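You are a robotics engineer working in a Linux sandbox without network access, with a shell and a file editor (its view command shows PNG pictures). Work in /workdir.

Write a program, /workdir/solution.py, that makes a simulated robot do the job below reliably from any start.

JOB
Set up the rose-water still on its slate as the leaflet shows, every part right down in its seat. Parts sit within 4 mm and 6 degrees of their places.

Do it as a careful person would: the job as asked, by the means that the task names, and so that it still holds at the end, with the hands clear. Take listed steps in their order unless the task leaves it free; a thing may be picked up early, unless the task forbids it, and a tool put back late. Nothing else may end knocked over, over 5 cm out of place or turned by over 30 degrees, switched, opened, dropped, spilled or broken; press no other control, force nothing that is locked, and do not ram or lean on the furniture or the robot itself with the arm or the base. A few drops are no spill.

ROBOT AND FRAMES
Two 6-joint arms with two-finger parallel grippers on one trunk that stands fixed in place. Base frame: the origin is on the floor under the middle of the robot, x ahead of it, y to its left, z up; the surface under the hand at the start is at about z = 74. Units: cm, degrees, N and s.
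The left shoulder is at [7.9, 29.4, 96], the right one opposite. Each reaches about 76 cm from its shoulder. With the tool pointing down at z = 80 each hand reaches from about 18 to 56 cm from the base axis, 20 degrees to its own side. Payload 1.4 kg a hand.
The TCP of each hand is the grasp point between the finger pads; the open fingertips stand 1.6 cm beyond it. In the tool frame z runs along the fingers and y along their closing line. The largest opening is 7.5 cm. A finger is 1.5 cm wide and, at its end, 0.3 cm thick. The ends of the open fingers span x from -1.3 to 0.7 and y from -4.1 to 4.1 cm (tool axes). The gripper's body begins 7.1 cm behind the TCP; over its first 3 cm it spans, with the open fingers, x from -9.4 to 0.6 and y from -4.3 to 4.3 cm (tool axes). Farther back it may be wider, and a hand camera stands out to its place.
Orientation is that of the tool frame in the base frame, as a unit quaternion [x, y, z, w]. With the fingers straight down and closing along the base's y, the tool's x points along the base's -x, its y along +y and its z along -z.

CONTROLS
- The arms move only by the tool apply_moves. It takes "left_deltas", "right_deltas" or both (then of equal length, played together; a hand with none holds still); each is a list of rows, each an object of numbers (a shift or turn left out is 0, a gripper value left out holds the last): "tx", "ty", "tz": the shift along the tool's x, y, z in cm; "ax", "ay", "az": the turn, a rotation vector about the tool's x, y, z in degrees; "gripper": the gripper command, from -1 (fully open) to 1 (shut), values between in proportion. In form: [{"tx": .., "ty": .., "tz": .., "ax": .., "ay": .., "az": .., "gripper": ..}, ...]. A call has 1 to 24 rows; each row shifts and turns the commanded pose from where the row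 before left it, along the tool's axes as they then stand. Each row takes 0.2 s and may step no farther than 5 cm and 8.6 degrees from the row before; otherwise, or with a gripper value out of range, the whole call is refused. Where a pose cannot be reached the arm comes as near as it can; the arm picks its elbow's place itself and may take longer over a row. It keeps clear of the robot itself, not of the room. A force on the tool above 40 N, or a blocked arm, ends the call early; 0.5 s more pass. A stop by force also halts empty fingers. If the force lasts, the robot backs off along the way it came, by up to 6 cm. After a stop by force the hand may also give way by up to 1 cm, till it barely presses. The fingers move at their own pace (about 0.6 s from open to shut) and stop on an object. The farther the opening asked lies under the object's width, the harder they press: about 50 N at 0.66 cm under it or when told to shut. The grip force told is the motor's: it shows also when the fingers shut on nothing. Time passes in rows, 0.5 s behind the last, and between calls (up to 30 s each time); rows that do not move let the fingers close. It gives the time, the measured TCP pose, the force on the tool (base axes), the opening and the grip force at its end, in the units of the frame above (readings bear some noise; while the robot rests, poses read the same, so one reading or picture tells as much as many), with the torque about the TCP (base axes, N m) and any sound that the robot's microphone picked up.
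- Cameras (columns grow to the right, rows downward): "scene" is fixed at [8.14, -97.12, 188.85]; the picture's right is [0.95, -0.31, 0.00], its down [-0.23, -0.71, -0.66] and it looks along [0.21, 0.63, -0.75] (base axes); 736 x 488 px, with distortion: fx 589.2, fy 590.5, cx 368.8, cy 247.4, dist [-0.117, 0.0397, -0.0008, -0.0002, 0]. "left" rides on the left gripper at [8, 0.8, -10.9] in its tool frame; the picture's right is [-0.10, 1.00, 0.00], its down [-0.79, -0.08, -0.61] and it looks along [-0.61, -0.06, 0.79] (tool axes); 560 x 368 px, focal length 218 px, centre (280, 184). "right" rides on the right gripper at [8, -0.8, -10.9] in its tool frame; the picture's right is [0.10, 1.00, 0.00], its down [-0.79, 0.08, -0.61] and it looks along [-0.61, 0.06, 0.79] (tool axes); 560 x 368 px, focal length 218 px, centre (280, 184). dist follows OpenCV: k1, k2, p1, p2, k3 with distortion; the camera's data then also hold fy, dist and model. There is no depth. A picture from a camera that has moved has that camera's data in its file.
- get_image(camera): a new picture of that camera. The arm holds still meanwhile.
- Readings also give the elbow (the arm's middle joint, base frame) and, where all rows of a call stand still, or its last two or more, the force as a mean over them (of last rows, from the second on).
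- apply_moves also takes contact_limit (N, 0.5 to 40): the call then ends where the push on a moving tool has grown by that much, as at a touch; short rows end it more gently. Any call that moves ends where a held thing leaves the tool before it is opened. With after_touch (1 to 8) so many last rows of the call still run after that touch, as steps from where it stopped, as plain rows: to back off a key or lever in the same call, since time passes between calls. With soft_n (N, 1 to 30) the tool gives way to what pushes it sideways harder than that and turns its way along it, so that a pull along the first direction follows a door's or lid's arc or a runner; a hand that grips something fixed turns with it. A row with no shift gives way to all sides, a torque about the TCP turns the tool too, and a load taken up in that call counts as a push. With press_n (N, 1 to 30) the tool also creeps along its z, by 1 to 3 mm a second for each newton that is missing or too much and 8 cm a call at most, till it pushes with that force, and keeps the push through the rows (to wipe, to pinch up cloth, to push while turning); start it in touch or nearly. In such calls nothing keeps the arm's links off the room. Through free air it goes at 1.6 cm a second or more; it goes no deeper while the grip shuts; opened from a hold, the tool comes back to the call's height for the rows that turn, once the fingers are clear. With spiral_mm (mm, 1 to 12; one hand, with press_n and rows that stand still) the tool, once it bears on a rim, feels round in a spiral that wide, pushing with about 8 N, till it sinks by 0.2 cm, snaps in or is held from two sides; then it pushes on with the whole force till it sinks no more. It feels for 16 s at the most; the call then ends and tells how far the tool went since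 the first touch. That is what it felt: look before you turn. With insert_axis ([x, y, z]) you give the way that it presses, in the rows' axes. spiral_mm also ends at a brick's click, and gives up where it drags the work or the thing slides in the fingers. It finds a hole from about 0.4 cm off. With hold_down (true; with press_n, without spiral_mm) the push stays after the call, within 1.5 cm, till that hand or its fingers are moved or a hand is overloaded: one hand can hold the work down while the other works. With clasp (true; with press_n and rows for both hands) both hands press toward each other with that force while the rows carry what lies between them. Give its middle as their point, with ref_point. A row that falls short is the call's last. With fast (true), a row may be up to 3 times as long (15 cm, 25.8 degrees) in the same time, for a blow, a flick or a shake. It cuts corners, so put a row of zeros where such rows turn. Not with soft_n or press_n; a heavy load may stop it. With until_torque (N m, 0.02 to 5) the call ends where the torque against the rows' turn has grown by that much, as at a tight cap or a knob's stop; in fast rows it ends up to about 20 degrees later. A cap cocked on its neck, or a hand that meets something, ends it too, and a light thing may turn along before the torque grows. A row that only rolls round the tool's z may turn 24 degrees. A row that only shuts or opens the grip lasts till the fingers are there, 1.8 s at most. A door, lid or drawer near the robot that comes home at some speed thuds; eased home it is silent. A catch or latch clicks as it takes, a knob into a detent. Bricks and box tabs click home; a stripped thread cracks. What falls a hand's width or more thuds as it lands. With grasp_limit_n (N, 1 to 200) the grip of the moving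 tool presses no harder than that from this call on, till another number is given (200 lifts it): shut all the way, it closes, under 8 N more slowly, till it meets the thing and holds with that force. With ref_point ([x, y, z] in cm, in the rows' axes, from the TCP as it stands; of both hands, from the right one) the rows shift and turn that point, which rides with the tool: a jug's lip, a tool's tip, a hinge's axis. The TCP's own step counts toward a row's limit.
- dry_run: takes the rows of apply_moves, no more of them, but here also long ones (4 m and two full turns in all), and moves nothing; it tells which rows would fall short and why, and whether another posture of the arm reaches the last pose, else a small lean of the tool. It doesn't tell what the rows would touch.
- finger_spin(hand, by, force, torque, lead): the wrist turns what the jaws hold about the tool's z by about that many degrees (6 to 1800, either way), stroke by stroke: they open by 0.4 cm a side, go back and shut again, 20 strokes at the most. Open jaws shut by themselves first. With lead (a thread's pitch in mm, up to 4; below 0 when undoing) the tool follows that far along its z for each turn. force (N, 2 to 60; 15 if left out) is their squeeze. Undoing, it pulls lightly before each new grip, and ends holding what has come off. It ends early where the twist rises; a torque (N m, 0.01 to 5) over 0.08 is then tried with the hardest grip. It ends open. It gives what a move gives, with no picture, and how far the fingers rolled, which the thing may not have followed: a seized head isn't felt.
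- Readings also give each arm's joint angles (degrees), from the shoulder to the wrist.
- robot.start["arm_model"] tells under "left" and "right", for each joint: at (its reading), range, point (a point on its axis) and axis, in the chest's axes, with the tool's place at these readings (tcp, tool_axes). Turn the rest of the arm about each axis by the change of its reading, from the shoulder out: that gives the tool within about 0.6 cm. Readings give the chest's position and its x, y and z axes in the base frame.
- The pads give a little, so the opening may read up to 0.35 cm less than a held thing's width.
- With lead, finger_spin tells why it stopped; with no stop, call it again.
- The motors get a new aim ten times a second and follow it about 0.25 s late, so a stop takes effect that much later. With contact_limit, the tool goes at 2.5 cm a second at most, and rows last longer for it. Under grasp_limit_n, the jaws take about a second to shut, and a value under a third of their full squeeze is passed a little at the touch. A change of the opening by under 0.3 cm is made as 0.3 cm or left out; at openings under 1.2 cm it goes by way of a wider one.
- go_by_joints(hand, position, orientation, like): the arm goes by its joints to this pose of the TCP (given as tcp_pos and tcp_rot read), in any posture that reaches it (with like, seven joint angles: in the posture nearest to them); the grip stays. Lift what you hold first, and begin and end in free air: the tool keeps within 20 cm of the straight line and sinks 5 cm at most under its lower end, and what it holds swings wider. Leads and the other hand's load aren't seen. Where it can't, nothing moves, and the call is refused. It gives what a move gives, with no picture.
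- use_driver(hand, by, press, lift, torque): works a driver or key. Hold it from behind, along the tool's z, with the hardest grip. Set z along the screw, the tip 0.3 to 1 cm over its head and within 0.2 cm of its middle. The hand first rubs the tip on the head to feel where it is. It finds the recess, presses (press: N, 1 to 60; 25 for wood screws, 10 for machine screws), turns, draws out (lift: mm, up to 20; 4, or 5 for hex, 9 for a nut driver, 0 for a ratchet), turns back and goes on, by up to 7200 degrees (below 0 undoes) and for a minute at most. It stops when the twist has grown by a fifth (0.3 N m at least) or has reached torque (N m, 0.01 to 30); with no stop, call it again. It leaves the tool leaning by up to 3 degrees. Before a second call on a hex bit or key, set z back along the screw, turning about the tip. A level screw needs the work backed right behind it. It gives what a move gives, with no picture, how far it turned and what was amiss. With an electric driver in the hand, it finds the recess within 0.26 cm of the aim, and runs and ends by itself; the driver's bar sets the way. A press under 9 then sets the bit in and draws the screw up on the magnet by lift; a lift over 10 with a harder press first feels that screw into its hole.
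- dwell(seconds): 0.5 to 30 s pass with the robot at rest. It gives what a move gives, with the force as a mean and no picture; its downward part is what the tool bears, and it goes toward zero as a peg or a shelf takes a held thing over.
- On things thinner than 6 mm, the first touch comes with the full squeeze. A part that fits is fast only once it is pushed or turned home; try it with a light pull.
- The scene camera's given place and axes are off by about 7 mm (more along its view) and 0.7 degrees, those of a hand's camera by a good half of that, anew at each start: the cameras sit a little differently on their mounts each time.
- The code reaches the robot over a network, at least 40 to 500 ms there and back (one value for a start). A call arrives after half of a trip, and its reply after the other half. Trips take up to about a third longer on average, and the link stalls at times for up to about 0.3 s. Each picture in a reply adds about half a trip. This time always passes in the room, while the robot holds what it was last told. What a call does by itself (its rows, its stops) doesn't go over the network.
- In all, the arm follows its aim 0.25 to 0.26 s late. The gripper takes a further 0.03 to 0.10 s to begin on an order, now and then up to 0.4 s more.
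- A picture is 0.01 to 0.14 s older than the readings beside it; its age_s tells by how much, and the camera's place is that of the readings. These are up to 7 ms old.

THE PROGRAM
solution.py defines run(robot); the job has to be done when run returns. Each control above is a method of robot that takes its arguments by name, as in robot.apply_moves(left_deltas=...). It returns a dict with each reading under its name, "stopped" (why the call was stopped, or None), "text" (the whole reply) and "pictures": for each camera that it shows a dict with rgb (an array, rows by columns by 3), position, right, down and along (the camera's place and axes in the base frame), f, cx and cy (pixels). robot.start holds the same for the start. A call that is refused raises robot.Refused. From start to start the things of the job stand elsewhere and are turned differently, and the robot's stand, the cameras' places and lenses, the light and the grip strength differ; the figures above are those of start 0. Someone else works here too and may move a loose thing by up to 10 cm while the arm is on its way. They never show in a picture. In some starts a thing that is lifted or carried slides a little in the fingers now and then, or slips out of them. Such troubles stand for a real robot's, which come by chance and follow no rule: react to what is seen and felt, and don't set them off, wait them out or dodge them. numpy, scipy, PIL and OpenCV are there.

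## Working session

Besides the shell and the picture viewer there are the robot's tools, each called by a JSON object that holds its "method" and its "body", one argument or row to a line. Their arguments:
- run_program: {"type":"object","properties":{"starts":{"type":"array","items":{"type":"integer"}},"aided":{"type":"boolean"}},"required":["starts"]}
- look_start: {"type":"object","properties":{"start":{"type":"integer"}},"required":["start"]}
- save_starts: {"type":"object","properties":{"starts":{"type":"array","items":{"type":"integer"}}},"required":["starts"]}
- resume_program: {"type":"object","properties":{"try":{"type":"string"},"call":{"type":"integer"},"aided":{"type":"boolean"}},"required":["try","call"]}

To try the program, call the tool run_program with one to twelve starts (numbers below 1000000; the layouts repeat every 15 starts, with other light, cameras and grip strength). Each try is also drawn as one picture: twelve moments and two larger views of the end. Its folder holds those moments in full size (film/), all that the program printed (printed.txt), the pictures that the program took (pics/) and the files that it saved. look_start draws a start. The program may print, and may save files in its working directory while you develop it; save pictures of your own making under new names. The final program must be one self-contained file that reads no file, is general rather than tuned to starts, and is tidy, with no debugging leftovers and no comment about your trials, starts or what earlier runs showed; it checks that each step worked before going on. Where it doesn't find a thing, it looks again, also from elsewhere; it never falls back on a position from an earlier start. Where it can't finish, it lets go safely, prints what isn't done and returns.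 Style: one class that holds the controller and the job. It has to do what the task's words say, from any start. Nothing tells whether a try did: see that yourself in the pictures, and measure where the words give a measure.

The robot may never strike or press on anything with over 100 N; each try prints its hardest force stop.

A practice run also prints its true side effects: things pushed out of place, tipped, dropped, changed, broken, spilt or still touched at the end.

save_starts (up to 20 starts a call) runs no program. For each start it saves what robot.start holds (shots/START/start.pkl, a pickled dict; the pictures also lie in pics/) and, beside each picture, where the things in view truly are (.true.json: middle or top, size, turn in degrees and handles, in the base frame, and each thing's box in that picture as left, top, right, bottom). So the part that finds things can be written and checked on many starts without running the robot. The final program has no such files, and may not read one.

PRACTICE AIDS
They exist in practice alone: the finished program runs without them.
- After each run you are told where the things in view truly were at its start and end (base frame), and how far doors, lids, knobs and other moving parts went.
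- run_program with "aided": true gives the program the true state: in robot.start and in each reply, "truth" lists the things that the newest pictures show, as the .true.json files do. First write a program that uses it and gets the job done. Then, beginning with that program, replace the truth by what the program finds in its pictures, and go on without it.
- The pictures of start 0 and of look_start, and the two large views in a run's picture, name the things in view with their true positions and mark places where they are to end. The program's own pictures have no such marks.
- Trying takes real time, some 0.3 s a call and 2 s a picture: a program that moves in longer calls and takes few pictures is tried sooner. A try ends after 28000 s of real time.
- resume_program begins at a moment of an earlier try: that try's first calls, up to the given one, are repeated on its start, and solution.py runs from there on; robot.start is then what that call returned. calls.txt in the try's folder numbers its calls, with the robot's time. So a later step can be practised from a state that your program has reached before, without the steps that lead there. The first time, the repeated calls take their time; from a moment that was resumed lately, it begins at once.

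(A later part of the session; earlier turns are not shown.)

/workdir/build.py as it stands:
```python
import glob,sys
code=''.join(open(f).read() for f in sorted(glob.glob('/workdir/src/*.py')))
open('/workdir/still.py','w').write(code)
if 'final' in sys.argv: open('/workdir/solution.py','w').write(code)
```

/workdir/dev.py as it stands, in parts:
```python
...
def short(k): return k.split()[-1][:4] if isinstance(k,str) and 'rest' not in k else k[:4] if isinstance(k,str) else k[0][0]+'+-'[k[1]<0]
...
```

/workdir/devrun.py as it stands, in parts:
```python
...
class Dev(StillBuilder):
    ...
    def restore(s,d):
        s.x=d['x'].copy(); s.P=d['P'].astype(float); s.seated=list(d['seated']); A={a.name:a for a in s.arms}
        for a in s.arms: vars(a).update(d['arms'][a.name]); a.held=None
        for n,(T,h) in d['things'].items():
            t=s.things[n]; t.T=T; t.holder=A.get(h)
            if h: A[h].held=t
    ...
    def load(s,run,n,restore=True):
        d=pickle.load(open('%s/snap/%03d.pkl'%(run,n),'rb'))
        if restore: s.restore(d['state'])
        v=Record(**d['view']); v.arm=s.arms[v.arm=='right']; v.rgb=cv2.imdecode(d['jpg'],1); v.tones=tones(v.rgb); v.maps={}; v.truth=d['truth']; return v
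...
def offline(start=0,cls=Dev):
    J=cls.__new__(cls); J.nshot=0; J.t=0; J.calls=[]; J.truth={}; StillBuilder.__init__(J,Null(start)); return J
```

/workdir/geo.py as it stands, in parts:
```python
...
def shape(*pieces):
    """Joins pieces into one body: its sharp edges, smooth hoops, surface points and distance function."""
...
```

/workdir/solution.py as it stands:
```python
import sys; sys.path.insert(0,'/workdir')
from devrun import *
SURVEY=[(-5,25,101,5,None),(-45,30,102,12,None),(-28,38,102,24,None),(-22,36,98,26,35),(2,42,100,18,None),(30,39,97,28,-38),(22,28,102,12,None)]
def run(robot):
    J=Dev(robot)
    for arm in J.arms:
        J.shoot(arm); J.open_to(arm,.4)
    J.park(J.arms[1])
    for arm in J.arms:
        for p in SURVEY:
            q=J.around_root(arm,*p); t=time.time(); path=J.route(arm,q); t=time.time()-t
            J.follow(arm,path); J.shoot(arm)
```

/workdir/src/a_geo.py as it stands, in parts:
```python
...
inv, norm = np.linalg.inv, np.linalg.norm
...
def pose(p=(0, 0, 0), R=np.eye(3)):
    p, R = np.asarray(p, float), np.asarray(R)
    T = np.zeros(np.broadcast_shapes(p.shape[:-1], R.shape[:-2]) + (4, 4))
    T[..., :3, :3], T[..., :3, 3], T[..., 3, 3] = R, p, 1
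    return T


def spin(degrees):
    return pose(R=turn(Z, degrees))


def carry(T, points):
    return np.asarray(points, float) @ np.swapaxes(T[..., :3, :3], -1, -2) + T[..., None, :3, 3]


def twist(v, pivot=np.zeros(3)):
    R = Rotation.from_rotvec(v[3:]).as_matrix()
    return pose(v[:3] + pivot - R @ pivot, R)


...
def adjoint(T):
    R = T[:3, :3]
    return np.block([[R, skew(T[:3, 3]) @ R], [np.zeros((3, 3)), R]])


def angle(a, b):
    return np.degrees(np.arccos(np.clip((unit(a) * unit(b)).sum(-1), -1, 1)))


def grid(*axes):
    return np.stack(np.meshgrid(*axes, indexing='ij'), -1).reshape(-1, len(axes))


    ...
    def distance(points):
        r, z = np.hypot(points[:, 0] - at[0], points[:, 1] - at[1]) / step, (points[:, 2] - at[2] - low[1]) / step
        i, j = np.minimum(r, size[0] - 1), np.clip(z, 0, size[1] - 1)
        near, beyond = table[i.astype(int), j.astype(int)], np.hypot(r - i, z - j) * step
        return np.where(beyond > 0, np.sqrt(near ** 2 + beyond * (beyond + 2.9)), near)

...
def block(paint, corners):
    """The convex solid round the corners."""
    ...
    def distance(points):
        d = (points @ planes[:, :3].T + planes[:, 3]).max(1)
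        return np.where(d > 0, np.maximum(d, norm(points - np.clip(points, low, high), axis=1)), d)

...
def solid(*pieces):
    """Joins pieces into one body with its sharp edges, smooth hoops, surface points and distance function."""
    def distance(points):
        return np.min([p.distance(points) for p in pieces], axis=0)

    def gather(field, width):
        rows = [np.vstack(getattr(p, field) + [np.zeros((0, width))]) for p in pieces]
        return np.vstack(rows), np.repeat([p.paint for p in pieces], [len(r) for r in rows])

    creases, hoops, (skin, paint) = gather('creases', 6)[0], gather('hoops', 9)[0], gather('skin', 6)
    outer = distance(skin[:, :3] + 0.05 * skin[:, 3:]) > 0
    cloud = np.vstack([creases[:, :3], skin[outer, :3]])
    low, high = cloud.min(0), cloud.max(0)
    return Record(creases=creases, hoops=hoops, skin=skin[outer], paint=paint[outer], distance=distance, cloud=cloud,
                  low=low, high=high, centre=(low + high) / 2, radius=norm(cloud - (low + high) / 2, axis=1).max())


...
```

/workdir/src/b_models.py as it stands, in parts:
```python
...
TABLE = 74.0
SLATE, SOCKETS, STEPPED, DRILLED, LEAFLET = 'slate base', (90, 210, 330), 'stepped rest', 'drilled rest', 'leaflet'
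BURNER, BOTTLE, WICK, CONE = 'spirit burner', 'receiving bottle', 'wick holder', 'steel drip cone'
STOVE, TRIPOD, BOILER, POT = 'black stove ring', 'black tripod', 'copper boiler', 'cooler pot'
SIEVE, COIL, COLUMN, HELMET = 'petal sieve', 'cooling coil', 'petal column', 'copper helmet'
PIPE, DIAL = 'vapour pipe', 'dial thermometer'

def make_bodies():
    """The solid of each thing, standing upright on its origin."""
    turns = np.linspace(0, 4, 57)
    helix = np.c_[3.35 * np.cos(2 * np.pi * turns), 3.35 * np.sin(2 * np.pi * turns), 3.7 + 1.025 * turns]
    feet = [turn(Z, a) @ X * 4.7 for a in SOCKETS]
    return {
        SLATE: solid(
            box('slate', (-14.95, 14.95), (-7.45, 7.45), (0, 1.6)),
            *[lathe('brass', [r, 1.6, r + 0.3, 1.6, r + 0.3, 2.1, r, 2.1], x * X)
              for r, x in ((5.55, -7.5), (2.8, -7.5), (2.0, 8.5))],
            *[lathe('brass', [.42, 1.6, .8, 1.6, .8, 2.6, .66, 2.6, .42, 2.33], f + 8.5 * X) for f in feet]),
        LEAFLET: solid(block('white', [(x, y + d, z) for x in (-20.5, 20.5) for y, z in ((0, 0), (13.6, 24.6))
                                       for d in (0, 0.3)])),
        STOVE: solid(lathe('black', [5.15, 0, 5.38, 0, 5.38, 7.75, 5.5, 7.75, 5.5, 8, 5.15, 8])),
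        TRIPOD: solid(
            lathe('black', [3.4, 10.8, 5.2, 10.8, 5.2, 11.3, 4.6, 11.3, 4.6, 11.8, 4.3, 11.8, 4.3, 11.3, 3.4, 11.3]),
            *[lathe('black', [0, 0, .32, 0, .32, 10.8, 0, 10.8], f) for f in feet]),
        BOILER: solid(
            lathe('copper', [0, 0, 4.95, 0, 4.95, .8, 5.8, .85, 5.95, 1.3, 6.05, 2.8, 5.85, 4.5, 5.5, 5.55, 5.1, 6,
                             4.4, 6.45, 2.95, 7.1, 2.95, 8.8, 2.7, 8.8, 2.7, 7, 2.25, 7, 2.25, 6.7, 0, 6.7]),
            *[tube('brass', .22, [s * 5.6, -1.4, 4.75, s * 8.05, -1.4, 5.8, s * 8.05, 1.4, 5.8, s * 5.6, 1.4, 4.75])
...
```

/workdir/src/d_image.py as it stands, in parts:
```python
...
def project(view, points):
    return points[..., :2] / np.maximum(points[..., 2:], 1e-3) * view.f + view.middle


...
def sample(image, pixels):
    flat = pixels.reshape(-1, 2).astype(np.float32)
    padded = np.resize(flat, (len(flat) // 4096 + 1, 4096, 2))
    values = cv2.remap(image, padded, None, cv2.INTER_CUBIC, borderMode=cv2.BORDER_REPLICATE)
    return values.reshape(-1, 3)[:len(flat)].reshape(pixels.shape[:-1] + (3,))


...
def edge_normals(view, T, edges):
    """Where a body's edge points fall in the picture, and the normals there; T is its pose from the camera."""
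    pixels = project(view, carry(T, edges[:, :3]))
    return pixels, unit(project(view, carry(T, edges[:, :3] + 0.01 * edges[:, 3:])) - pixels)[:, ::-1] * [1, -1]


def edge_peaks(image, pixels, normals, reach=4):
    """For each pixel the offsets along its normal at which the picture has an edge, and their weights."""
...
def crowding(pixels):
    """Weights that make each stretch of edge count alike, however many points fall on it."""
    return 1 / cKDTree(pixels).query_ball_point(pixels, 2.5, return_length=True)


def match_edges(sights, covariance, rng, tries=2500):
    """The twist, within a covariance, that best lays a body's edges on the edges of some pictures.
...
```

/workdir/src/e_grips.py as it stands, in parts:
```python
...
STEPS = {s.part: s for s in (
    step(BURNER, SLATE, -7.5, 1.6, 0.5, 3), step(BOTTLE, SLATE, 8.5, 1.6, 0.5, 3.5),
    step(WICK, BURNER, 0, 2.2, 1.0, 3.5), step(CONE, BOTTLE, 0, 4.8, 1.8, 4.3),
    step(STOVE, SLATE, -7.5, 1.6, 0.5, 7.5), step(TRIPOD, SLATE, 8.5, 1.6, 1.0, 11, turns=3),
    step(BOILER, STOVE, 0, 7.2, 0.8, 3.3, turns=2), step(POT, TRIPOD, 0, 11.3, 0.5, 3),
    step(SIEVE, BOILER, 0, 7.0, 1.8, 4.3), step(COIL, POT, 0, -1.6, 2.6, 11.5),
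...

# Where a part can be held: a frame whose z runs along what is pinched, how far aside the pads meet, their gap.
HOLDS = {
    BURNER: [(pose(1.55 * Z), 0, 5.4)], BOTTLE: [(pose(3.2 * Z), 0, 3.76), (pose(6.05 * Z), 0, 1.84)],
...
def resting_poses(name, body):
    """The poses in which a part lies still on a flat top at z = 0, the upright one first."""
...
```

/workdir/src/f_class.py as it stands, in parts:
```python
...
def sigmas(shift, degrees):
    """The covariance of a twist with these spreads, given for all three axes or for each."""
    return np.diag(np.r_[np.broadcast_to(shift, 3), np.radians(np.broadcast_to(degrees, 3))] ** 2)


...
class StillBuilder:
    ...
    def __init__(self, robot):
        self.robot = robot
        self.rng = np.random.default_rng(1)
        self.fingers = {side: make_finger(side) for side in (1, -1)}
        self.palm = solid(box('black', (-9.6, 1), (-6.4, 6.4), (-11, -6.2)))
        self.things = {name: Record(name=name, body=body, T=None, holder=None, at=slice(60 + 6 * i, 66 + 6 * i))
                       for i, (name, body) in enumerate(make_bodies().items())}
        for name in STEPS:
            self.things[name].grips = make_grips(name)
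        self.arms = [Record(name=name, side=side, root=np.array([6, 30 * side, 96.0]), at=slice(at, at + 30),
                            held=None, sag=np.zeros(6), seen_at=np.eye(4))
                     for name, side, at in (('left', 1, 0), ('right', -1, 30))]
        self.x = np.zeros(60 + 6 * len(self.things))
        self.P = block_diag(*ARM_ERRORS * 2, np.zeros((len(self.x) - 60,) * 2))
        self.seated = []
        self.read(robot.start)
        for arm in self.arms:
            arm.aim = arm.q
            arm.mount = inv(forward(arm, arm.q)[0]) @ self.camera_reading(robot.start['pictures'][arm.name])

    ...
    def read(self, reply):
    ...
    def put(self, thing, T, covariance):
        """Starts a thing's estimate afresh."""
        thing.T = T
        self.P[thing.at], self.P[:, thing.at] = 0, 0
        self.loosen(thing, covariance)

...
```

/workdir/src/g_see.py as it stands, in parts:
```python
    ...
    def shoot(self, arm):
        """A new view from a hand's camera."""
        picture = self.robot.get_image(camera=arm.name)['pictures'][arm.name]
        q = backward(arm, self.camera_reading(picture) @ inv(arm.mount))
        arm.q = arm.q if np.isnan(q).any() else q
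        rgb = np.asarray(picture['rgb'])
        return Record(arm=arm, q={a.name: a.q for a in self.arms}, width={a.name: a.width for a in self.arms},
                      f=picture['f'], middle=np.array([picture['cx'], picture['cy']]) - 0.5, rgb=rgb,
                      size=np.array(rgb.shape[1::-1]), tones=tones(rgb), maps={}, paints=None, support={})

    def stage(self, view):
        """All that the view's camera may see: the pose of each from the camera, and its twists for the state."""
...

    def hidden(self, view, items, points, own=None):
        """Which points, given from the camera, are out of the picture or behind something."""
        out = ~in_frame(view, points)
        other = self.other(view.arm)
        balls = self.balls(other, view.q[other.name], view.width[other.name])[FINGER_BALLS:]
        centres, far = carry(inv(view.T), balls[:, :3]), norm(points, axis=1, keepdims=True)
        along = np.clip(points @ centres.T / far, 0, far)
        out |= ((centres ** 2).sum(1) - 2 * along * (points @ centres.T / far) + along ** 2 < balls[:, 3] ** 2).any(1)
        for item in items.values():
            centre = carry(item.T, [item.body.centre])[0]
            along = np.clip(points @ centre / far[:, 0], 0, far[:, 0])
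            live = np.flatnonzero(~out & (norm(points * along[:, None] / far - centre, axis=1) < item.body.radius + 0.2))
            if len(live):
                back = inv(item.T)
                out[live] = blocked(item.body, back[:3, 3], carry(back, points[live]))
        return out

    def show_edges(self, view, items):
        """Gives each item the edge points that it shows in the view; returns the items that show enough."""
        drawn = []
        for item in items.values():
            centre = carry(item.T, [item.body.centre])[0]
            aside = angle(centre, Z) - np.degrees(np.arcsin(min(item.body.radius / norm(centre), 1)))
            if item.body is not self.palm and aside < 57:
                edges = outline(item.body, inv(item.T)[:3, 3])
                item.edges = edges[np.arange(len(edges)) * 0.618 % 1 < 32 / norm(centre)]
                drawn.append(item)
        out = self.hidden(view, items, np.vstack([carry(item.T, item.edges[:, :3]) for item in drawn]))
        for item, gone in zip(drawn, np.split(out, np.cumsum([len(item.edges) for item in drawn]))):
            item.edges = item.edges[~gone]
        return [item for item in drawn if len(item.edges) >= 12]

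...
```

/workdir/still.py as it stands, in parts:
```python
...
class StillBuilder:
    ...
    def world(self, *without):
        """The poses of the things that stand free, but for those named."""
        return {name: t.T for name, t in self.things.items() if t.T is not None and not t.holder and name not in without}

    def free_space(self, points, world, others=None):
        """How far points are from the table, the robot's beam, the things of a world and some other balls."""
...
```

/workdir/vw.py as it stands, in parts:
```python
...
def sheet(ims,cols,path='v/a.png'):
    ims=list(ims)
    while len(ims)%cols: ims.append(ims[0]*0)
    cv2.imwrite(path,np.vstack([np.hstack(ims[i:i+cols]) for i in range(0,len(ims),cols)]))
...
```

View /workdir/v/a.png

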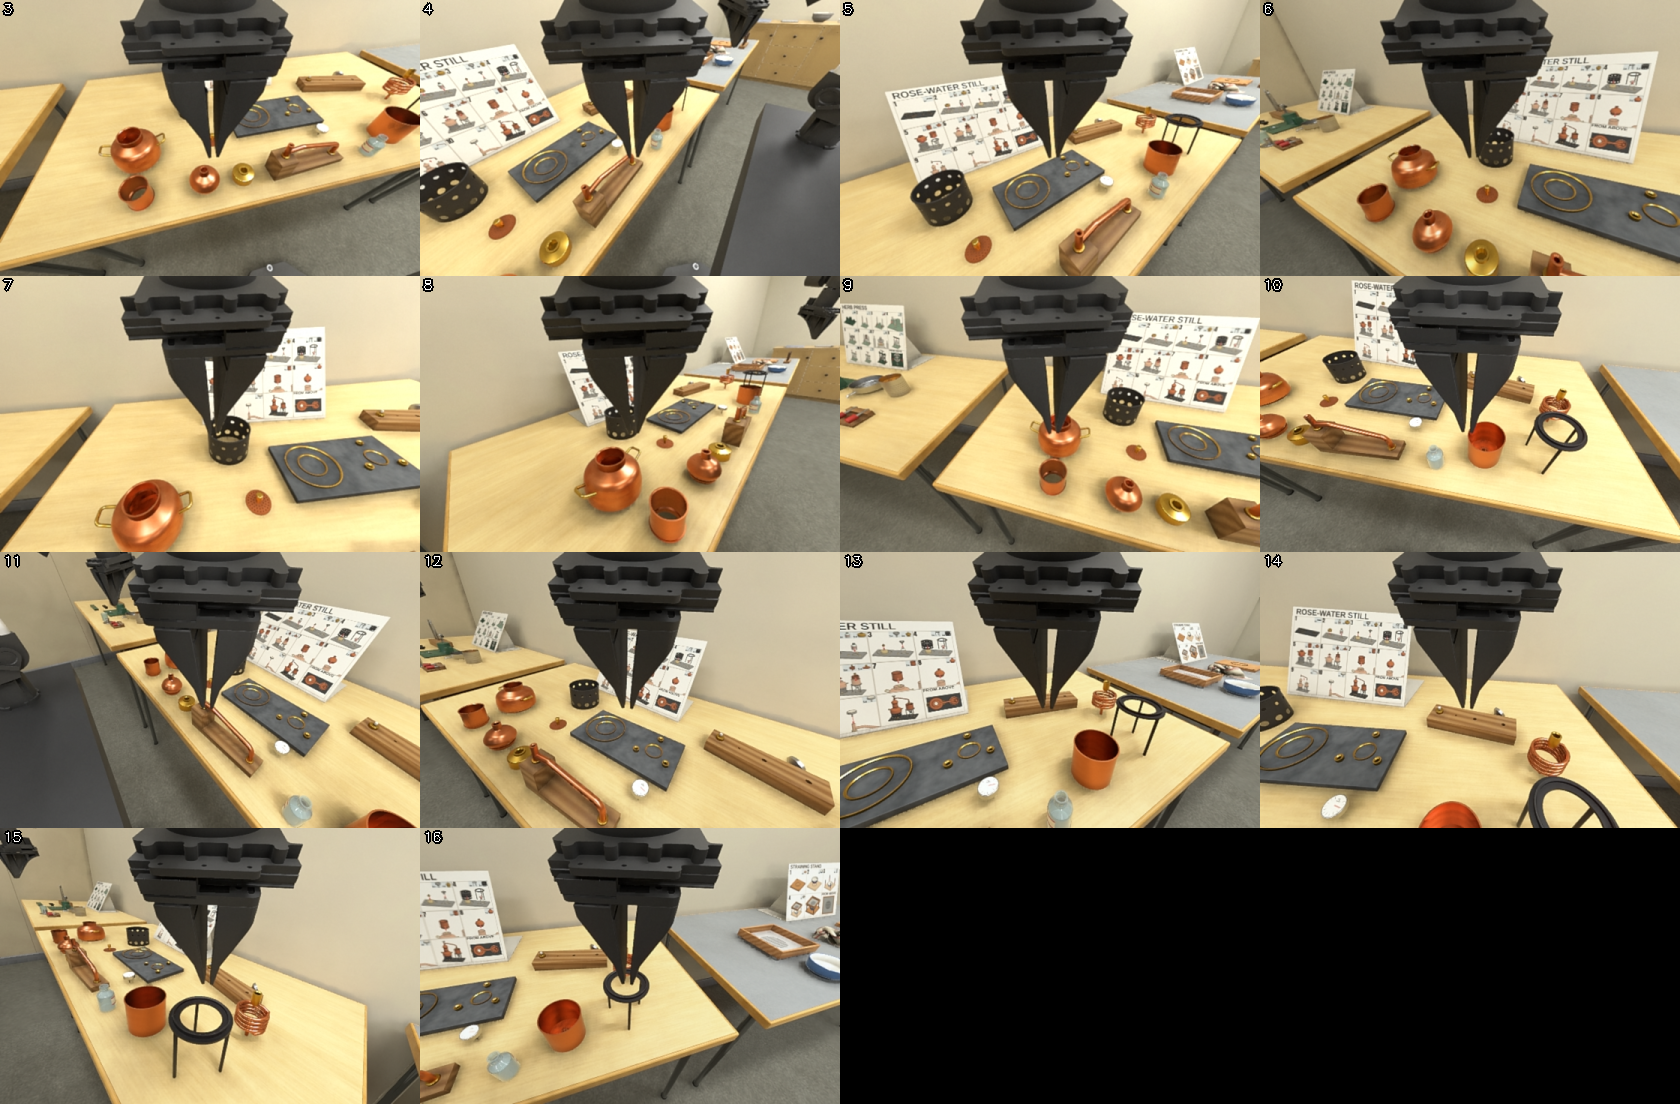

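```bash
cd /workdir && python3 - <<'E'
import re
def sub(f,a,b):
    s=open(f).read(); assert s.count(a)==1,(f,a,s.count(a)); open(f,'w').write(s.replace(a,b))
sub('src/b_models.py','''        LEAFLET: solid(block('white', [(x, y + d, z) for x in (-20.5, 20.5) for y, z in ((0, 0), (13.6, 24.6))
                                       for d in (0, 0.3)])),''','''        LEAFLET: solid(block('white', [(x, y + d, z) for x in (-21.05, 21.05) for y, z in ((0, 0), (13.9, 26.3))
                                       for d in (0, 0.3)])),''')
sub('src/a_geo.py','''    return Record(creases=creases, hoops=hoops, skin=skin[outer], paint=paint[outer], distance=distance, cloud=cloud,
                  low=low, high=high, centre=(low + high) / 2, radius=norm(cloud - (low + high) / 2, axis=1).max())''',
'''    shells = [np.vstack(p.creases + p.skin)[:, :3] for p in pieces]
    return Record(creases=creases, hoops=hoops, skin=skin[outer], paint=paint[outer], distance=distance, cloud=cloud,
                  shells=[points[ConvexHull(points).vertices] for points in shells],
                  low=low, high=high, centre=(low + high) / 2, radius=norm(cloud - (low + high) / 2, axis=1).max())''')
sub('src/g_see.py','''    def show_edges(self, view, items):
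        """Gives each item the edge points that it shows in the view; returns the items that show enough."""
        drawn = []
        for item in items.values():
            centre = carry(item.T, [item.body.centre])[0]
            aside = angle(centre, Z) - np.degrees(np.arcsin(min(item.body.radius / norm(centre), 1)))
            if item.body is not self.palm and aside < 57:
''','''    def show_edges(self, view, items, only=None):
        """Gives each item the edge points that it shows in the view; returns the items that show enough."""
        drawn = []
        for item in items.values():
            centre = carry(item.T, [item.body.centre])[0]
            aside = angle(centre, Z) - np.degrees(np.arcsin(min(item.body.radius / norm(centre), 1)))
            if aside < 57 and (item.key == only if only else item.body is not self.palm and item.key != LEAFLET):
''')
sub('src/g_see.py','''        out = self.hidden(view, items, np.vstack([carry(item.T, item.edges[:, :3]) for item in drawn]))
''','''        if not drawn:
            return []
        out = self.hidden(view, items, np.vstack([carry(item.T, item.edges[:, :3]) for item in drawn]))
''')
sub('src/g_see.py','def hidden(self, view, items, points, own=None):','def hidden(self, view, items, points):')
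sub('src/g_see.py','maps={}, paints=None, support={})','maps={}, support={})')
s=open('src/d_image.py').read()
s=s.rstrip('\n')+'''


# Each paint's range of brightness, redness and blueness, as logarithms against the table's colour.
PAINTS = {'slate': (-1.3, -.55, -.18, 0, .15, .42), 'brass': (-1.3, .1, 0, .36, -1.3, -.25),
          'black': (-2.6, -1, -.12, .12, -.2, .35), 'copper': (-2, -.2, .3, 1.4, -.9, .05),
          'wood': (-1.3, -.4, .1, .27, -.3, .02), 'steel': (-1.1, .25, -.15, -.02, .12, .4),
          'glass': (-.55, -.05, -.22, -.07, .17, .35), 'white': (-.1, .4, -.15, -.05, .22, .42)}
CELL, FIELD_CORNER, FIELD_SIZE = 0.5, np.array([20.0, -76]), (170, 304)


def tint(rgb, table):
    r, g, b = np.moveaxis(np.log((cv2.GaussianBlur(rgb.astype(np.float32), (0, 0), 0.6) + 8) / (table + 8)), 2, 0)
    return np.dstack([g, r - g, b - g]).astype(np.float32)


def paint_share(view, paint):
    """How well each pixel fits a paint."""
    low, high = np.array(PAINTS[paint], np.float32).reshape(3, 2).T
    off = (view.tint - np.clip(view.tint, low, high)) / np.float32([0.15, 0.04, 0.07])
    return np.exp(-0.5 * (off ** 2).sum(-1))


def paint_volume(views, paints, levels):
    """For cells over the table, by level, how far the views agree that something with these paints is there."""
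    total = np.zeros((levels, *FIELD_SIZE, 2), np.float32)
    cells = np.c_[FIELD_CORNER + CELL * grid(*map(np.arange, FIELD_SIZE)), np.full(np.prod(FIELD_SIZE), TABLE)]
    for view in views:
        share = np.max([paint_share(view, paint) for paint in paints], axis=0)
        layer = np.dstack([view.open * (share - 0.3), view.open])
        seen = carry(inv(view.T), cells)
        weight = ((seen[:, 2] > 3) * 45 / np.maximum(norm(seen, axis=1), 30)).reshape(*FIELD_SIZE, 1).astype(np.float32)
        camera = np.array([[view.f, 0, view.middle[0]], [0, view.f, view.middle[1]], Z]) @ inv(view.T)[:3]
        for k in range(levels):
            plane = [[0, CELL, FIELD_CORNER[0]], [CELL, 0, FIELD_CORNER[1]], [0, 0, TABLE + k * CELL], Z]
            total[k] += weight * cv2.warpPerspective(layer, camera @ plane, FIELD_SIZE[::-1],
                                                     flags=cv2.INTER_LINEAR | cv2.WARP_INVERSE_MAP)
    return total[..., 0] / (total[..., 1] + 0.4)


def paint_fit(volume, body, T):
    """For each cell, how well the body at the pose T over that cell fills a volume and leaves its surround free."""
    skin = body.skin[carry(T, body.skin[:, :3])[:, 2] < (len(volume) - 1) * CELL]
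    skin = skin[(np.arange(60) * 0.618 % 1 * len(skin)).astype(int)]
    inside, outside = (skin[:, :3] + out * skin[:, 3:] for out in (-0.1, 1.2))
    halo = carry(T, outside[body.distance(outside) > 0.9])
    fit, padded = 0, np.pad(volume, ((0, 0), (50, 50), (50, 50)))
    for points, weight in ((carry(T, inside), 1), (halo[halo[:, 2] > -0.5], -0.5)):
        for i, j, k in np.round(points / CELL).astype(int) + [50, 50, 0]:
            level = padded[np.clip(k, 0, len(volume) - 1)]
            fit = fit + level[i:i + FIELD_SIZE[0], j:j + FIELD_SIZE[1]] * np.float32(weight / len(points))
    return fit


'''
open('src/d_image.py','w').write(s)
E
cat > src/h_find.py <<'E'
    # ------------------------------------------------------------------------------------------------ finding

    def prepare(self, view):
        """Gives a view its colours against the table's, and weights for the pixels that nothing known explains."""
        view.items = self.stage(view)
        if not hasattr(view, 'tint'):
            points = carry(inv(view.T), grid(np.arange(32, 85, 1.5), np.arange(-62, 63, 1.5), [TABLE]))
            points = points[~self.hidden(view, view.items, points)]
            if len(points) > 150:
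                view.arm.table.append(np.median(sample(view.rgb, project(view, points)), axis=0))
            view.tint = tint(view.rgb, np.median(view.arm.table, axis=0))
        masks = np.zeros((2, *view.rgb.shape[:2]), np.float32)
        for item in view.items.values():
            for shell in item.body.shells:
                points = carry(item.T, shell)
                pixels = project(view, points[points[:, 2] > 1]).round().clip(-9999, 9999).astype(np.int32)
                if len(pixels) > 2:
                    cv2.fillConvexPoly(masks[int(item.key == SLATE)], cv2.convexHull(pixels), 1)
        covered, slate = (cv2.dilate(mask, np.ones((3, 3))) for mask in masks)
        view.open = (1 - covered) * (1 - slate * paint_share(view, 'slate'))

    def sights(self, thing, T, views, most=5):
        """The best views of a thing at the pose T, each with the thing's pose from the camera and its edges."""
        sights = []
        centre = carry(T, [thing.body.centre])[0]
        for view in sorted(views, key=lambda view: norm(view.T[:3, 3] - centre)):
            item = Record(key=thing.name, body=thing.body, T=inv(view.T) @ T)
            if len(sights) < most and self.show_edges(view, {**view.items, thing.name: item}, thing.name):
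                sights.append((view, item.T, item.edges))
        return sights

    def rate(self, thing, T, views):
        """The share of a thing's edges at the pose T that the views bear out."""
        found, length = 0, 15
        for view, seen, edges in self.sights(thing, T, views):
            pixels, normals = edge_normals(view, seen, edges)
            offsets, weights = edge_peaks(view.tones, pixels, normals, 2)
            near, share = (weights * np.exp(-offsets ** 2)).sum(1), crowding(pixels)
            found, length = found + share @ (near / (near + 0.15)), length + share.sum()
        return found / length

    def refine(self, thing, T, views, shift=0.5):
        """The pose near T at which a thing's edges fit the views best."""
        swing = 1 if T[2, 2] > 0.99 and thing.name not in LIKE_TURNS else min(40 / thing.body.radius, 9)
        flat = adjoint(pose(R=T[:3, :3].T))
        covariance = flat @ sigmas([shift, shift, 0.15], [0.7, 0.7, swing]) @ flat.T
        for scale in (1, 0.2):
            sights = self.sights(thing, T, views)
            if sights:
                T = T @ twist(match_edges(sights, covariance * scale, self.rng, 700))
        return T

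    def guesses(self, thing, views, near=None):
        """Likely poses of a thing by its colours, each with its merit; near a place if one is given."""
        rests = resting_poses(thing.name, thing.body) if thing.name in STEPS else [np.eye(4)]
        step = np.clip(60 / thing.body.radius, 5, 30)
        stances = [spin(a) @ rest for rest in rests
                   for a in np.arange(0, 360 / LIKE_TURNS.get(thing.name, 360) if rest[2, 2] > 0.99 else 360, step)]
        tall = max(carry(rest, thing.body.cloud)[:, 2].max() for rest in rests)
        volume = paint_volume(views, set(thing.body.paint), int(min(tall, 12) / CELL) + 3)
        fits = np.array([paint_fit(volume, thing.body, T) for T in stances])
        cells = FIELD_CORNER + CELL * grid(*map(np.arange, FIELD_SIZE))
        allowed = (cells[:, 0] > 27) & (cells[:, 0] < 92) & (norm(cells - (cells if near is None else near[:2]), axis=1) < 14)
        fits *= allowed.reshape(FIELD_SIZE)
        guesses = []
        while len(guesses) < 6 and fits.max() > max([0.12] + [0.6 * merit for merit, _ in guesses]):
            k, i, j = np.unravel_index(fits.argmax(), fits.shape)
            guesses.append((fits.max(), pose([*(FIELD_CORNER + CELL * np.array([i, j])), TABLE]) @ stances[k]))
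            alike = [abs(T[2, 2] - stances[k][2, 2]) < 0.01 and (T[:2, :3] * stances[k][:2, :3]).sum() > 0.8 for T in stances]
            fits[alike, max(i - 6, 0):i + 7, max(j - 6, 0):j + 7] = 0
        for name, rest, seat in STANDS:
            if name == thing.name and self.things[rest].T is not None:
                guesses.append((0.4, self.things[rest].T @ seat))
        return guesses

    def search(self, things, views, near=None):
        """Looks for things in views; those found get their poses, the best borne out first."""
        for thing in things:
            thing.T = None
        for view in views:
            self.prepare(view)
        offers = []
        for thing in things:
            for merit, T in self.guesses(thing, views, near):
                T = self.refine(thing, T, views)
                if thing.name in (BOILER, COIL, TRIPOD):
                    spins = T @ spin(np.arange(0, 12) * 30 / LIKE_TURNS[thing.name])
                    T = self.refine(thing, max(spins, key=lambda T: self.rate(thing, T, views)), views, 0.25)
                offers.append(Record(thing=thing, T=T, merit=merit, rating=self.rate(thing, T, views)))
        self.offers = offers
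        for offer in sorted(offers, key=lambda offer: -offer.rating - 0.5 * offer.merit):
            thing = offer.thing
            rivals = self.world(*[rest for name, rest, _ in STANDS if name == thing.name])
            crowded = self.free_space(carry(offer.T, thing.body.skin[::5, :3]) + 0.5 * Z, rivals) < 0.1
            if thing.T is None and offer.rating > 0.36 and crowded.mean() < 0.1:
                self.put(thing, offer.T, self.standing(offer.T, 0.3))

    @staticmethod
    def standing(T, shift):
        """The covariance of a thing that rests at about the pose T."""
        flat = adjoint(pose(R=T[:3, :3].T))
        upright = T[2, 2] > 0.99
        return flat @ sigmas([shift, shift, 0.03 if upright else 0.1], [0.15, 0.15, 3] if upright else 3) @ flat.T
E
python3 - <<'E'
def sub(f,a,b):
    s=open(f).read(); assert s.count(a)==1,(f,a,s.count(a)); open(f,'w').write(s.replace(a,b))
sub('/workdir/src/e_grips.py','''
# Where a part can be held''','''LIKE_TURNS = {SLATE: 1, LEAFLET: 1, STEPPED: 1, DRILLED: 2, BOILER: 2, TRIPOD: 3, PIPE: 1, COIL: 1}
STANDS = [(PIPE, STEPPED, pose(0.6 * Z)), (WICK, DRILLED, pose([9.75, 0, 2.4])), (WICK, DRILLED, pose([-9.75, 0, 2.4]))]

# Where a part can be held''')
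sub('/workdir/src/f_class.py','held=None, sag','held=None, table=[], sag')
sub('/workdir/devrun.py',"vars(a).update(d['arms'][a.name]); a.held=None","vars(a).update(d['arms'][a.name]); a.held=None; a.table=list(a.table)")
E
python3 build.py
cat > t15.py <<'E'
"detector with truth-calibrated arms"
from devrun import *
for run in sys.argv[1:]:
    s=int(run.split('start')[1]); J=offline(s%15); V=[J.load(run,n,n==1) for n in range(3,17)]
    st,TT=pickle.load(open(run+'/cal.pkl','rb')); J.restore(st)
    for t in J.things.values(): t.T=None
    for v in V: J.prepare(v)
    print(run,[np.array(a.table).std(0) for a in J.arms],[np.array(a.table).mean(0) for a in J.arms])
    for names in ([SLATE],[LEAFLET,DRILLED,STEPPED,STOVE,BOILER,POT,TRIPOD],[PIPE,HELMET,COLUMN,COIL,BURNER,BOTTLE],[SIEVE,CONE,DIAL,WICK]):
        t=time.time(); J.search([J.things[n] for n in names],V); print('  %.1fs'%(time.time()-t))
        for n in names:
            th=J.things[n]; c=lambda T:carry(T,[th.body.centre])[0]
            e=lambda T:norm(c(T)-TT[n]['centre']) if n in TT else -1
            print('  ',short(n),'--' if th.T is None else '%.2f'%e(th.T),' | '.join('%.2f %.2f d%.1f t%d'%(o.merit,o.rating,e(o.T),angle(o.T[:3,2],Z)) for o in J.offers if o.thing is th))
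E
python3 t15.py runs/009_start8
```

```text
runs/009_start8 [array([11.38,  9.84,  6.09]), array([7.17, 8.62, 7.15])] [array([230.5 , 200.43, 136.  ]), array([217.36, 190.43, 131.57])]
  2.9s
   base 0.35 0.43 0.39 d0.6 t0 | 0.38 0.67 d0.5 t1 | 0.37 0.31 d4.7 t0 | 0.36 0.30 d3.7 t0 | 0.35 0.34 d2.9 t0 | 0.35 0.69 d0.3 t0
  24.2s
   leaf -- 0.30 0.23 d-1.0 t2 | 0.30 0.18 d-1.0 t0 | 0.27 0.21 d-1.0 t1 | 0.27 0.15 d-1.0 t1 | 0.27 0.22 d-1.0 t0 | 0.27 0.23 d-1.0 t1
   dril 0.32 0.39 0.69 d0.3 t0 | 0.31 0.51 d2.6 t0 | 0.30 0.54 d3.7 t0 | 0.27 0.23 d46.4 t0 | 0.26 0.43 d6.6 t0 | 0.26 0.27 d2.9 t0
   step 0.25 0.45 0.58 d0.3 t0 | 0.38 0.39 d44.1 t0 | 0.38 0.40 d46.3 t0 | 0.36 0.44 d0.2 t0 | 0.35 0.25 d45.4 t0 | 0.35 0.33 d48.7 t1
   ring 0.22 0.35 0.65 d0.2 t179 | 0.32 0.65 d0.2 t179 | 0.32 0.65 d0.2 t179 | 0.31 0.65 d0.2 t179 | 0.29 0.64 d0.3 t0 | 0.29 0.24 d2.4 t89
   boil 0.08 0.45 0.53 d0.1 t0 | 0.43 0.54 d0.1 t0 | 0.42 0.54 d0.1 t0 | 0.33 0.22 d2.2 t178 | 0.33 0.23 d2.2 t179 | 0.32 0.25 d1.8 t179
   pot 0.11 0.39 0.23 d74.1 t179 | 0.38 0.23 d72.6 t179 | 0.38 0.23 d74.3 t179 | 0.38 0.21 d75.6 t89 | 0.37 0.60 d0.1 t179 | 0.37 0.23 d0.4 t89
   trip 0.10 0.32 0.58 d0.1 t0 | 0.32 0.26 d74.6 t179 | 0.31 0.28 d74.1 t179 | 0.31 0.27 d74.6 t179 | 0.30 0.58 d0.1 t0 | 0.29 0.21 d75.8 t89
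  19.3s
   pipe 0.23 0.39 0.16 d25.2 t89 | 0.38 0.15 d25.5 t89 | 0.38 0.15 d25.9 t90 | 0.38 0.13 d25.4 t90 | 0.36 0.14 d25.7 t89 | 0.34 0.14 d20.1 t89 | 0.40 0.61 d0.2 t0
   helm 0.17 0.51 0.53 d0.2 t0 | 0.47 0.20 d16.1 t124 | 0.46 0.21 d15.3 t124 | 0.45 0.24 d1.5 t125 | 0.45 0.23 d15.7 t70 | 0.45 0.16 d15.0 t124
   colu 0.11 0.38 0.53 d0.1 t0 | 0.37 0.33 d0.3 t179 | 0.37 0.33 d0.4 t179 | 0.36 0.22 d14.7 t0 | 0.36 0.34 d0.3 t179 | 0.36 0.33 d0.4 t179
   coil 0.22 0.35 0.58 d0.2 t0 | 0.32 0.53 d0.2 t179 | 0.32 0.58 d0.3 t0 | 0.30 0.57 d0.2 t0 | 0.30 0.52 d0.2 t179 | 0.29 0.18 d92.2 t125
   burn 0.11 0.54 0.53 d0.1 t0 | 0.48 0.42 d0.5 t179 | 0.47 0.48 d0.7 t179 | 0.45 0.46 d0.6 t179 | 0.43 0.47 d0.7 t179 | 0.41 0.20 d1.0 t90
   bott 0.10 0.48 0.48 d0.1 t0 | 0.44 0.21 d0.9 t179 | 0.42 0.21 d0.9 t179 | 0.42 0.21 d0.9 t179 | 0.33 0.20 d61.0 t90 | 0.31 0.22 d60.9 t90
  6.3s
   siev 0.07 0.44 0.61 d0.1 t0 | 0.40 0.19 d0.1 t128 | 0.32 0.19 d0.1 t128 | 0.32 0.20 d1.4 t129 | 0.29 0.32 d1.7 t179 | 0.28 0.32 d1.6 t179
   cone -- 0.44 0.14 d35.8 t62 | 0.43 0.25 d35.0 t179 | 0.43 0.28 d35.5 t179 | 0.42 0.16 d32.0 t62 | 0.42 0.23 d46.2 t62 | 0.42 0.18 d35.3 t62
   ther -- 0.54 0.23 d34.3 t53 | 0.50 0.18 d33.4 t52 | 0.49 0.18 d33.0 t53 | 0.48 0.20 d32.2 t53 | 0.48 0.19 d26.2 t54 | 0.47 0.17 d38.2 t53
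   hold -- 0.57 0.13 d15.3 t65 | 0.56 0.15 d19.2 t65 | 0.56 0.13 d15.9 t65 | 0.56 0.12 d19.7 t126 | 0.54 0.14 d19.6 t65 | 0.54 0.13 d14.8 t126 | 0.40 0.36 d0.2 t0 | 0.40 0.18 d20.7 t0
```

```bash
cd /workdir && cat > t16.py <<'E'
from devrun import *
run=sys.argv[1]
s=int(run.split('start')[1]); J=offline(s%15); V=[J.load(run,n,n==1) for n in range(3,17)]
st,TT=pickle.load(open(run+'/cal.pkl','rb')); J.restore(st)
for v in V: J.prepare(v)
th=J.things[LEAFLET]
G=J.guesses(th,V)
for m,T in G: print(m,T[:2,3],np.degrees(np.arctan2(T[1,0],T[0,0])))
T=G[0][1]
for sh in (2,1): 
    T=J.refine(th,T,V,sh); print(T[:3,3],np.degrees(np.arctan2(T[1,0],T[0,0])),J.rate(th,T,V))
ims=[]
for v in (V[2],V[3],V[11]):
    im=v.rgb[...,::-1].copy()
    for u in project(v,carry(inv(v.T)@T,th.body.creases[:,:3])): cv2.circle(im,(int(u[0]),int(u[1])),1,(255,0,0),-1)
    ims.append(im[::-1,::-1])
for v in (V[2],V[3],V[11]): ims.append((np.dstack([paint_share(v,'white'),paint_share(v,'white'),v.open*.4])*255).astype(np.uint8)[::-1,::-1])
vw.sheet(ims,3)
E
python3 t16.py runs/009_start8
```

```text
0.30136234 [91. 11.] 105.00000000000001
0.2870514 [89.5 15.5] 59.99999999999999
0.282886 [88.5 14.5] 130.0
0.26824862 [87.5  9.5] 110.0
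0.2669309 [91. 19.] 135.0
0.26447117 [90.  9.] -64.99999999999999
[97.19 12.46 74.31] 106.76325754142887 0.30213735857291085
[97.51 12.51 74.37] 106.22586913840536 0.3034191611868365
```

View /workdir/v/a.png

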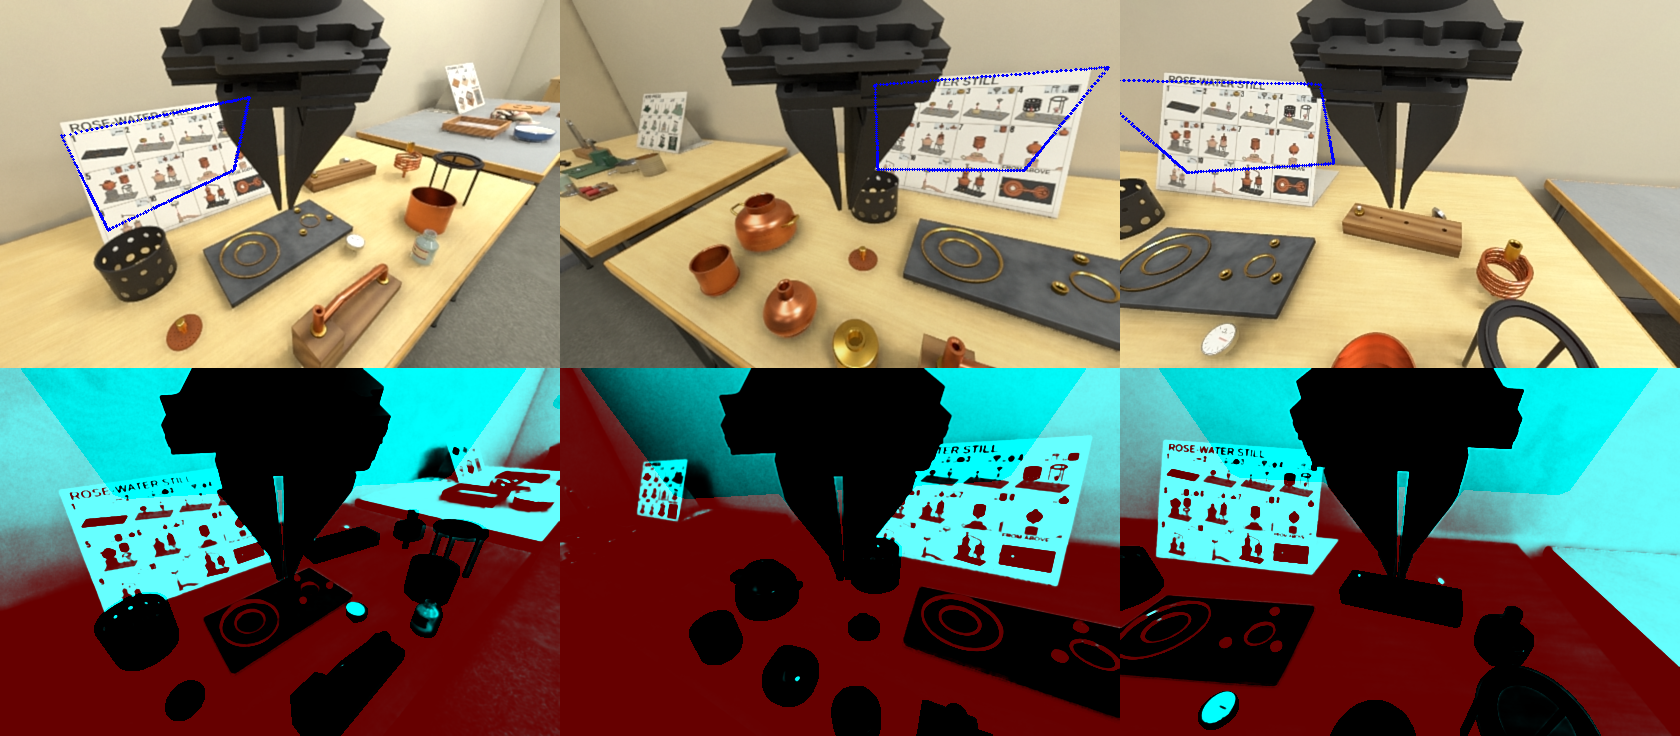

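```bash
cd /workdir && cat > ed.py <<'E'
def sub(f,a,b):
    f='/workdir/src/'+f if '/' not in f else f
    s=open(f).read(); assert s.count(a)==1,(f,a,s.count(a)); open(f,'w').write(s.replace(a,b))
def between(f,a,b,new):
    "replace from the start of a up to (not including) b"
    f='/workdir/src/'+f if '/' not in f else f
    s=open(f).read(); i=s.index(a); j=s.index(b,i+1) if b else len(s); open(f,'w').write(s[:i]+new+s[j:])
E
python3 - <<'E'
from ed import *
between('b_models.py',"        LEAFLET: solid(","        STOVE:","        LEAFLET: make_leaflet(),\n")
sub('b_models.py','def make_bodies():','''def make_leaflet():
    """The leaning card and the space behind it; only its face is matched with pictures."""
    wedge = solid(block('white', [(x, y, z) for x in (-21.05, 21.05) for y, z in ((0, 0), (13.9, 26.3), (19, 0))]))
    wedge.creases = wedge.creases[wedge.creases[:, 1] < 0.1 + wedge.creases[:, 2] * 13.9 / 26.3]
    wedge.skin = wedge.skin[wedge.skin[:, 4] < -0.5]
    return wedge


def make_bodies():''')
between('e_grips.py','LIKE_TURNS =','STANDS =','''
# For things that aren't round: the turn after which they look alike, and the turns that colours can't tell apart.
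UNROUND = {SLATE: (360, [0, 180]), LEAFLET: (360, [0]), STEPPED: (360, [0, 180]), DRILLED: (180, [0]), PIPE: (360, [0]),
           BOILER: (180, np.arange(0, 180, 15)), TRIPOD: (120, np.arange(0, 120, 10)), COIL: (90, np.arange(0, 360, 45))}
''')
between('h_find.py','    def refine(','    @staticmethod','''    def refine(self, thing, T, views, shift):
        """The pose near T at which a thing's edges fit the views best."""
        swing = 1 if abs(T[2, 2]) > 0.99 and thing.name not in UNROUND else min(45 / thing.body.radius, 9)
        flat = adjoint(pose(R=T[:3, :3].T))
        covariance = flat @ sigmas([shift, shift, 0.15], [0.7, 0.7, swing]) @ flat.T
        for scale in (1, 0.2):
            sights = self.sights(thing, T, views)
            if sights:
                T = T @ twist(match_edges(sights, covariance * scale, self.rng, 700))
        return T

    def guesses(self, thing, views, allowed, fallen):
        """Likely poses of a thing by its colours, each with its merit."""
        rests = resting_poses(thing.name, thing.body) if thing.name in STEPS else [np.eye(4)]
        if not fallen:
            rests = [T for T in rests if T[2, 2] > 0.99 or thing.name in (COIL, CONE, DIAL) and T[2, 2] > -0.99]
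        guesses = [(0.4, self.things[rest].T @ seat) for name, rest, seat in STANDS
                   if name == thing.name and self.things[rest].T is not None]
        if guesses and not fallen or not rests:
            return guesses
        step = np.clip(60 / thing.body.radius, 4, 30)
        stances = [spin(a) @ T for T in rests
                   for a in np.arange(0, UNROUND.get(thing.name, [1])[0] if abs(T[2, 2]) > 0.99 else 360, step)]
        tall = 2 if thing.name == LEAFLET else max(carry(T, thing.body.cloud)[:, 2].max() for T in rests)
        volume = paint_volume(views, set(thing.body.paint), int(tall / CELL) + 3)
        fits = np.array([paint_fit(volume, thing.body, T) for T in stances]) * allowed
        least = max(0.1, 0.6 * fits.max())
        while len(guesses) < (6 if len(rests) > 1 else 3) and fits.max() > least:
            k, i, j = np.unravel_index(fits.argmax(), fits.shape)
            guesses.append((fits.max(), pose([*(FIELD_CORNER + CELL * np.array([i, j])), TABLE]) @ stances[k]))
            alike = [angle(T[:3, 2], stances[k][:3, 2]) < 50 for T in stances]
            fits[alike, max(i - 6, 0):i + 7, max(j - 6, 0):j + 7] = 0
        return guesses

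    def search(self, things, views, near=None, fallen=False):
        """Looks for things in views, or only near a place; those found get their poses, the best borne out first."""
        for thing in things:
            thing.T = None
        for view in views:
            self.prepare(view)
        cells = np.c_[FIELD_CORNER + CELL * grid(*map(np.arange, FIELD_SIZE)), np.full(np.prod(FIELD_SIZE), TABLE + 1)]
        allowed = (cells[:, 0] > 27) & (cells[:, 0] < 92) & (self.free_space(cells, self.world()) > 0)
        if near is not None:
            allowed &= norm(cells[:, :2] - near[:2], axis=1) < 15
        offers = []
        for thing in things:
            for merit, T in self.guesses(thing, views, allowed.reshape(FIELD_SIZE), fallen):
                T = self.refine(thing, T, views, 0.4 + 0.05 * thing.body.radius)
                if thing.name in UNROUND:
                    spins = T @ spin(np.array(UNROUND[thing.name][1]))
                    T = self.refine(thing, max(spins, key=lambda T: self.rate(thing, T, views)), views, 0.25)
                rating = self.rate(thing, T, views) - 0.04 * (1 - T[2, 2])
                offers.append(Record(thing=thing, T=T, merit=merit, rating=rating))
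        self.offers = offers
        for offer in sorted(offers, key=lambda offer: -offer.rating - 0.5 * offer.merit):
            thing = offer.thing
            rivals = self.world(*[rest for name, rest, _ in STANDS if name == thing.name])
            crowded = self.free_space(carry(offer.T, thing.body.skin[::5, :3]) + 0.7 * Z, rivals) < 0
            if thing.T is None and offer.rating > 0.33 and crowded.mean() < 0.1:
                self.put(thing, offer.T, self.standing(offer.T, 0.3))

''')
E
python3 build.py; python3 t15.py runs/009_start8 runs/008_start2
```

```text
runs/009_start8 [array([11.38,  9.84,  6.09]), array([7.17, 8.62, 7.15])] [array([230.5 , 200.43, 136.  ]), array([217.36, 190.43, 131.57])]
  3.1s
   base 0.34 0.43 0.68 d0.3 t0 | 0.37 0.68 d0.4 t0 | 0.37 0.68 d0.3 t0
  12.4s
   leaf -- 0.32 0.19 d-1.0 t0 | 0.32 0.19 d-1.0 t1 | 0.31 0.24 d-1.0 t0
   dril 0.34 0.39 0.69 d0.3 t0 | 0.32 0.69 d0.2 t0 | 0.30 0.68 d0.3 t1
   step 0.26 0.45 0.59 d0.3 t0 | 0.38 0.39 d44.1 t1 | 0.38 0.40 d46.2 t0
   ring 0.23 0.29 0.64 d0.2 t0
   boil 0.04 0.45 0.54 d0.0 t0 | 0.28 0.15 d75.2 t0 | 0.28 0.54 d0.1 t0
   pot 0.13 0.35 0.57 d0.1 t0 | 0.34 0.21 d74.3 t0 | 0.26 0.22 d72.4 t0
   trip 0.13 0.32 0.59 d0.1 t0
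  11.6s
   pipe 0.24 0.40 0.61 d0.2 t0
   helm 0.16 0.51 0.53 d0.2 t0 | 0.42 0.24 d14.9 t0
   colu 0.07 0.37 0.53 d0.1 t0 | 0.36 0.22 d14.6 t0
   coil 0.24 0.29 0.12 d92.0 t125 | 0.29 0.58 d0.2 t0 | 0.29 0.11 d91.6 t125 | 0.29 0.11 d77.9 t125 | 0.28 0.10 d77.0 t125 | 0.28 0.14 d92.3 t125
   burn 0.15 0.54 0.52 d0.2 t0
   bott 0.10 0.48 0.48 d0.1 t0
  3.8s
   siev 0.07 0.44 0.61 d0.1 t0
   cone -- 0.44 0.11 d35.8 t62 | 0.42 0.15 d31.9 t63 | 0.42 0.21 d46.2 t62 | 0.42 0.18 d35.5 t62 | 0.41 0.16 d31.7 t62 | 0.41 0.18 d40.4 t62
   ther -- 0.54 0.21 d34.1 t53 | 0.50 0.16 d33.6 t53 | 0.49 0.16 d32.9 t53 | 0.48 0.14 d31.7 t53 | 0.48 0.17 d26.2 t54 | 0.47 0.15 d38.1 t53
   hold 0.19 0.40 0.36 d0.2 t0 | 0.40 0.18 d20.7 t0
runs/008_start2 [array([15.87, 14.54,  8.11]), array([8.93, 9.19, 7.1 ])] [array([215.86, 182.93, 121.79]), array([183.93, 152.57,  99.86])]
  3.1s
   base 0.14 0.44 0.71 d0.1 t0 | 0.38 0.71 d0.1 t0 | 0.37 0.71 d0.1 t0
  10.2s
   leaf -1.00 0.34 0.28 d-1.0 t0 | 0.33 0.29 d-1.0 t0 | 0.32 0.39 d-1.0 t2
   dril 0.28 0.36 0.67 d0.3 t0 | 0.31 0.67 d0.3 t0 | 0.30 0.67 d0.3 t0
   step 0.16 0.45 0.60 d0.2 t0 | 0.37 0.61 d0.2 t0 | 0.37 0.35 d39.3 t0
   ring 0.21 0.31 0.63 d0.2 t0
   boil 0.06 0.47 0.60 d0.1 t1
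   pot 0.12 0.34 0.65 d0.1 t0 | 0.32 0.21 d69.7 t0 | 0.26 0.23 d68.1 t1
   trip 0.04 0.35 0.62 d0.0 t0
  10.6s
   pipe 0.18 0.40 0.59 d0.2 t0
   helm 0.10 0.52 0.55 d0.1 t0 | 0.44 0.21 d24.7 t0
   colu 0.14 0.36 0.26 d25.1 t0 | 0.34 0.57 d0.1 t0
   coil 0.07 0.36 0.62 d0.1 t0 | 0.31 0.14 d90.7 t125 | 0.29 0.15 d90.6 t89 | 0.28 0.33 d2.5 t124 | 0.28 0.14 d79.1 t125 | 0.27 0.35 d2.1 t47
   burn 0.06 0.54 0.60 d0.1 t0
   bott 0.05 0.43 0.51 d0.1 t0 | 0.29 0.15 d44.5 t0
  4.4s
   siev 0.13 0.46 0.63 d0.1 t0 | 0.33 0.21 d54.0 t0 | 0.32 0.21 d53.7 t0
   cone -- 0.40 0.14 d42.3 t62 | 0.40 0.16 d43.5 t62 | 0.40 0.14 d48.2 t62 | 0.39 0.13 d46.7 t62 | 0.39 0.14 d45.0 t62 | 0.39 0.14 d51.5 t62
   ther -- 0.47 0.19 d47.4 t53 | 0.47 0.17 d57.4 t54 | 0.47 0.18 d62.4 t54 | 0.47 0.15 d36.6 t53 | 0.46 0.18 d50.2 t54 | 0.46 0.18 d53.7 t53
   hold 0.31 0.40 0.43 d0.3 t0 | 0.40 0.16 d20.4 t0
```

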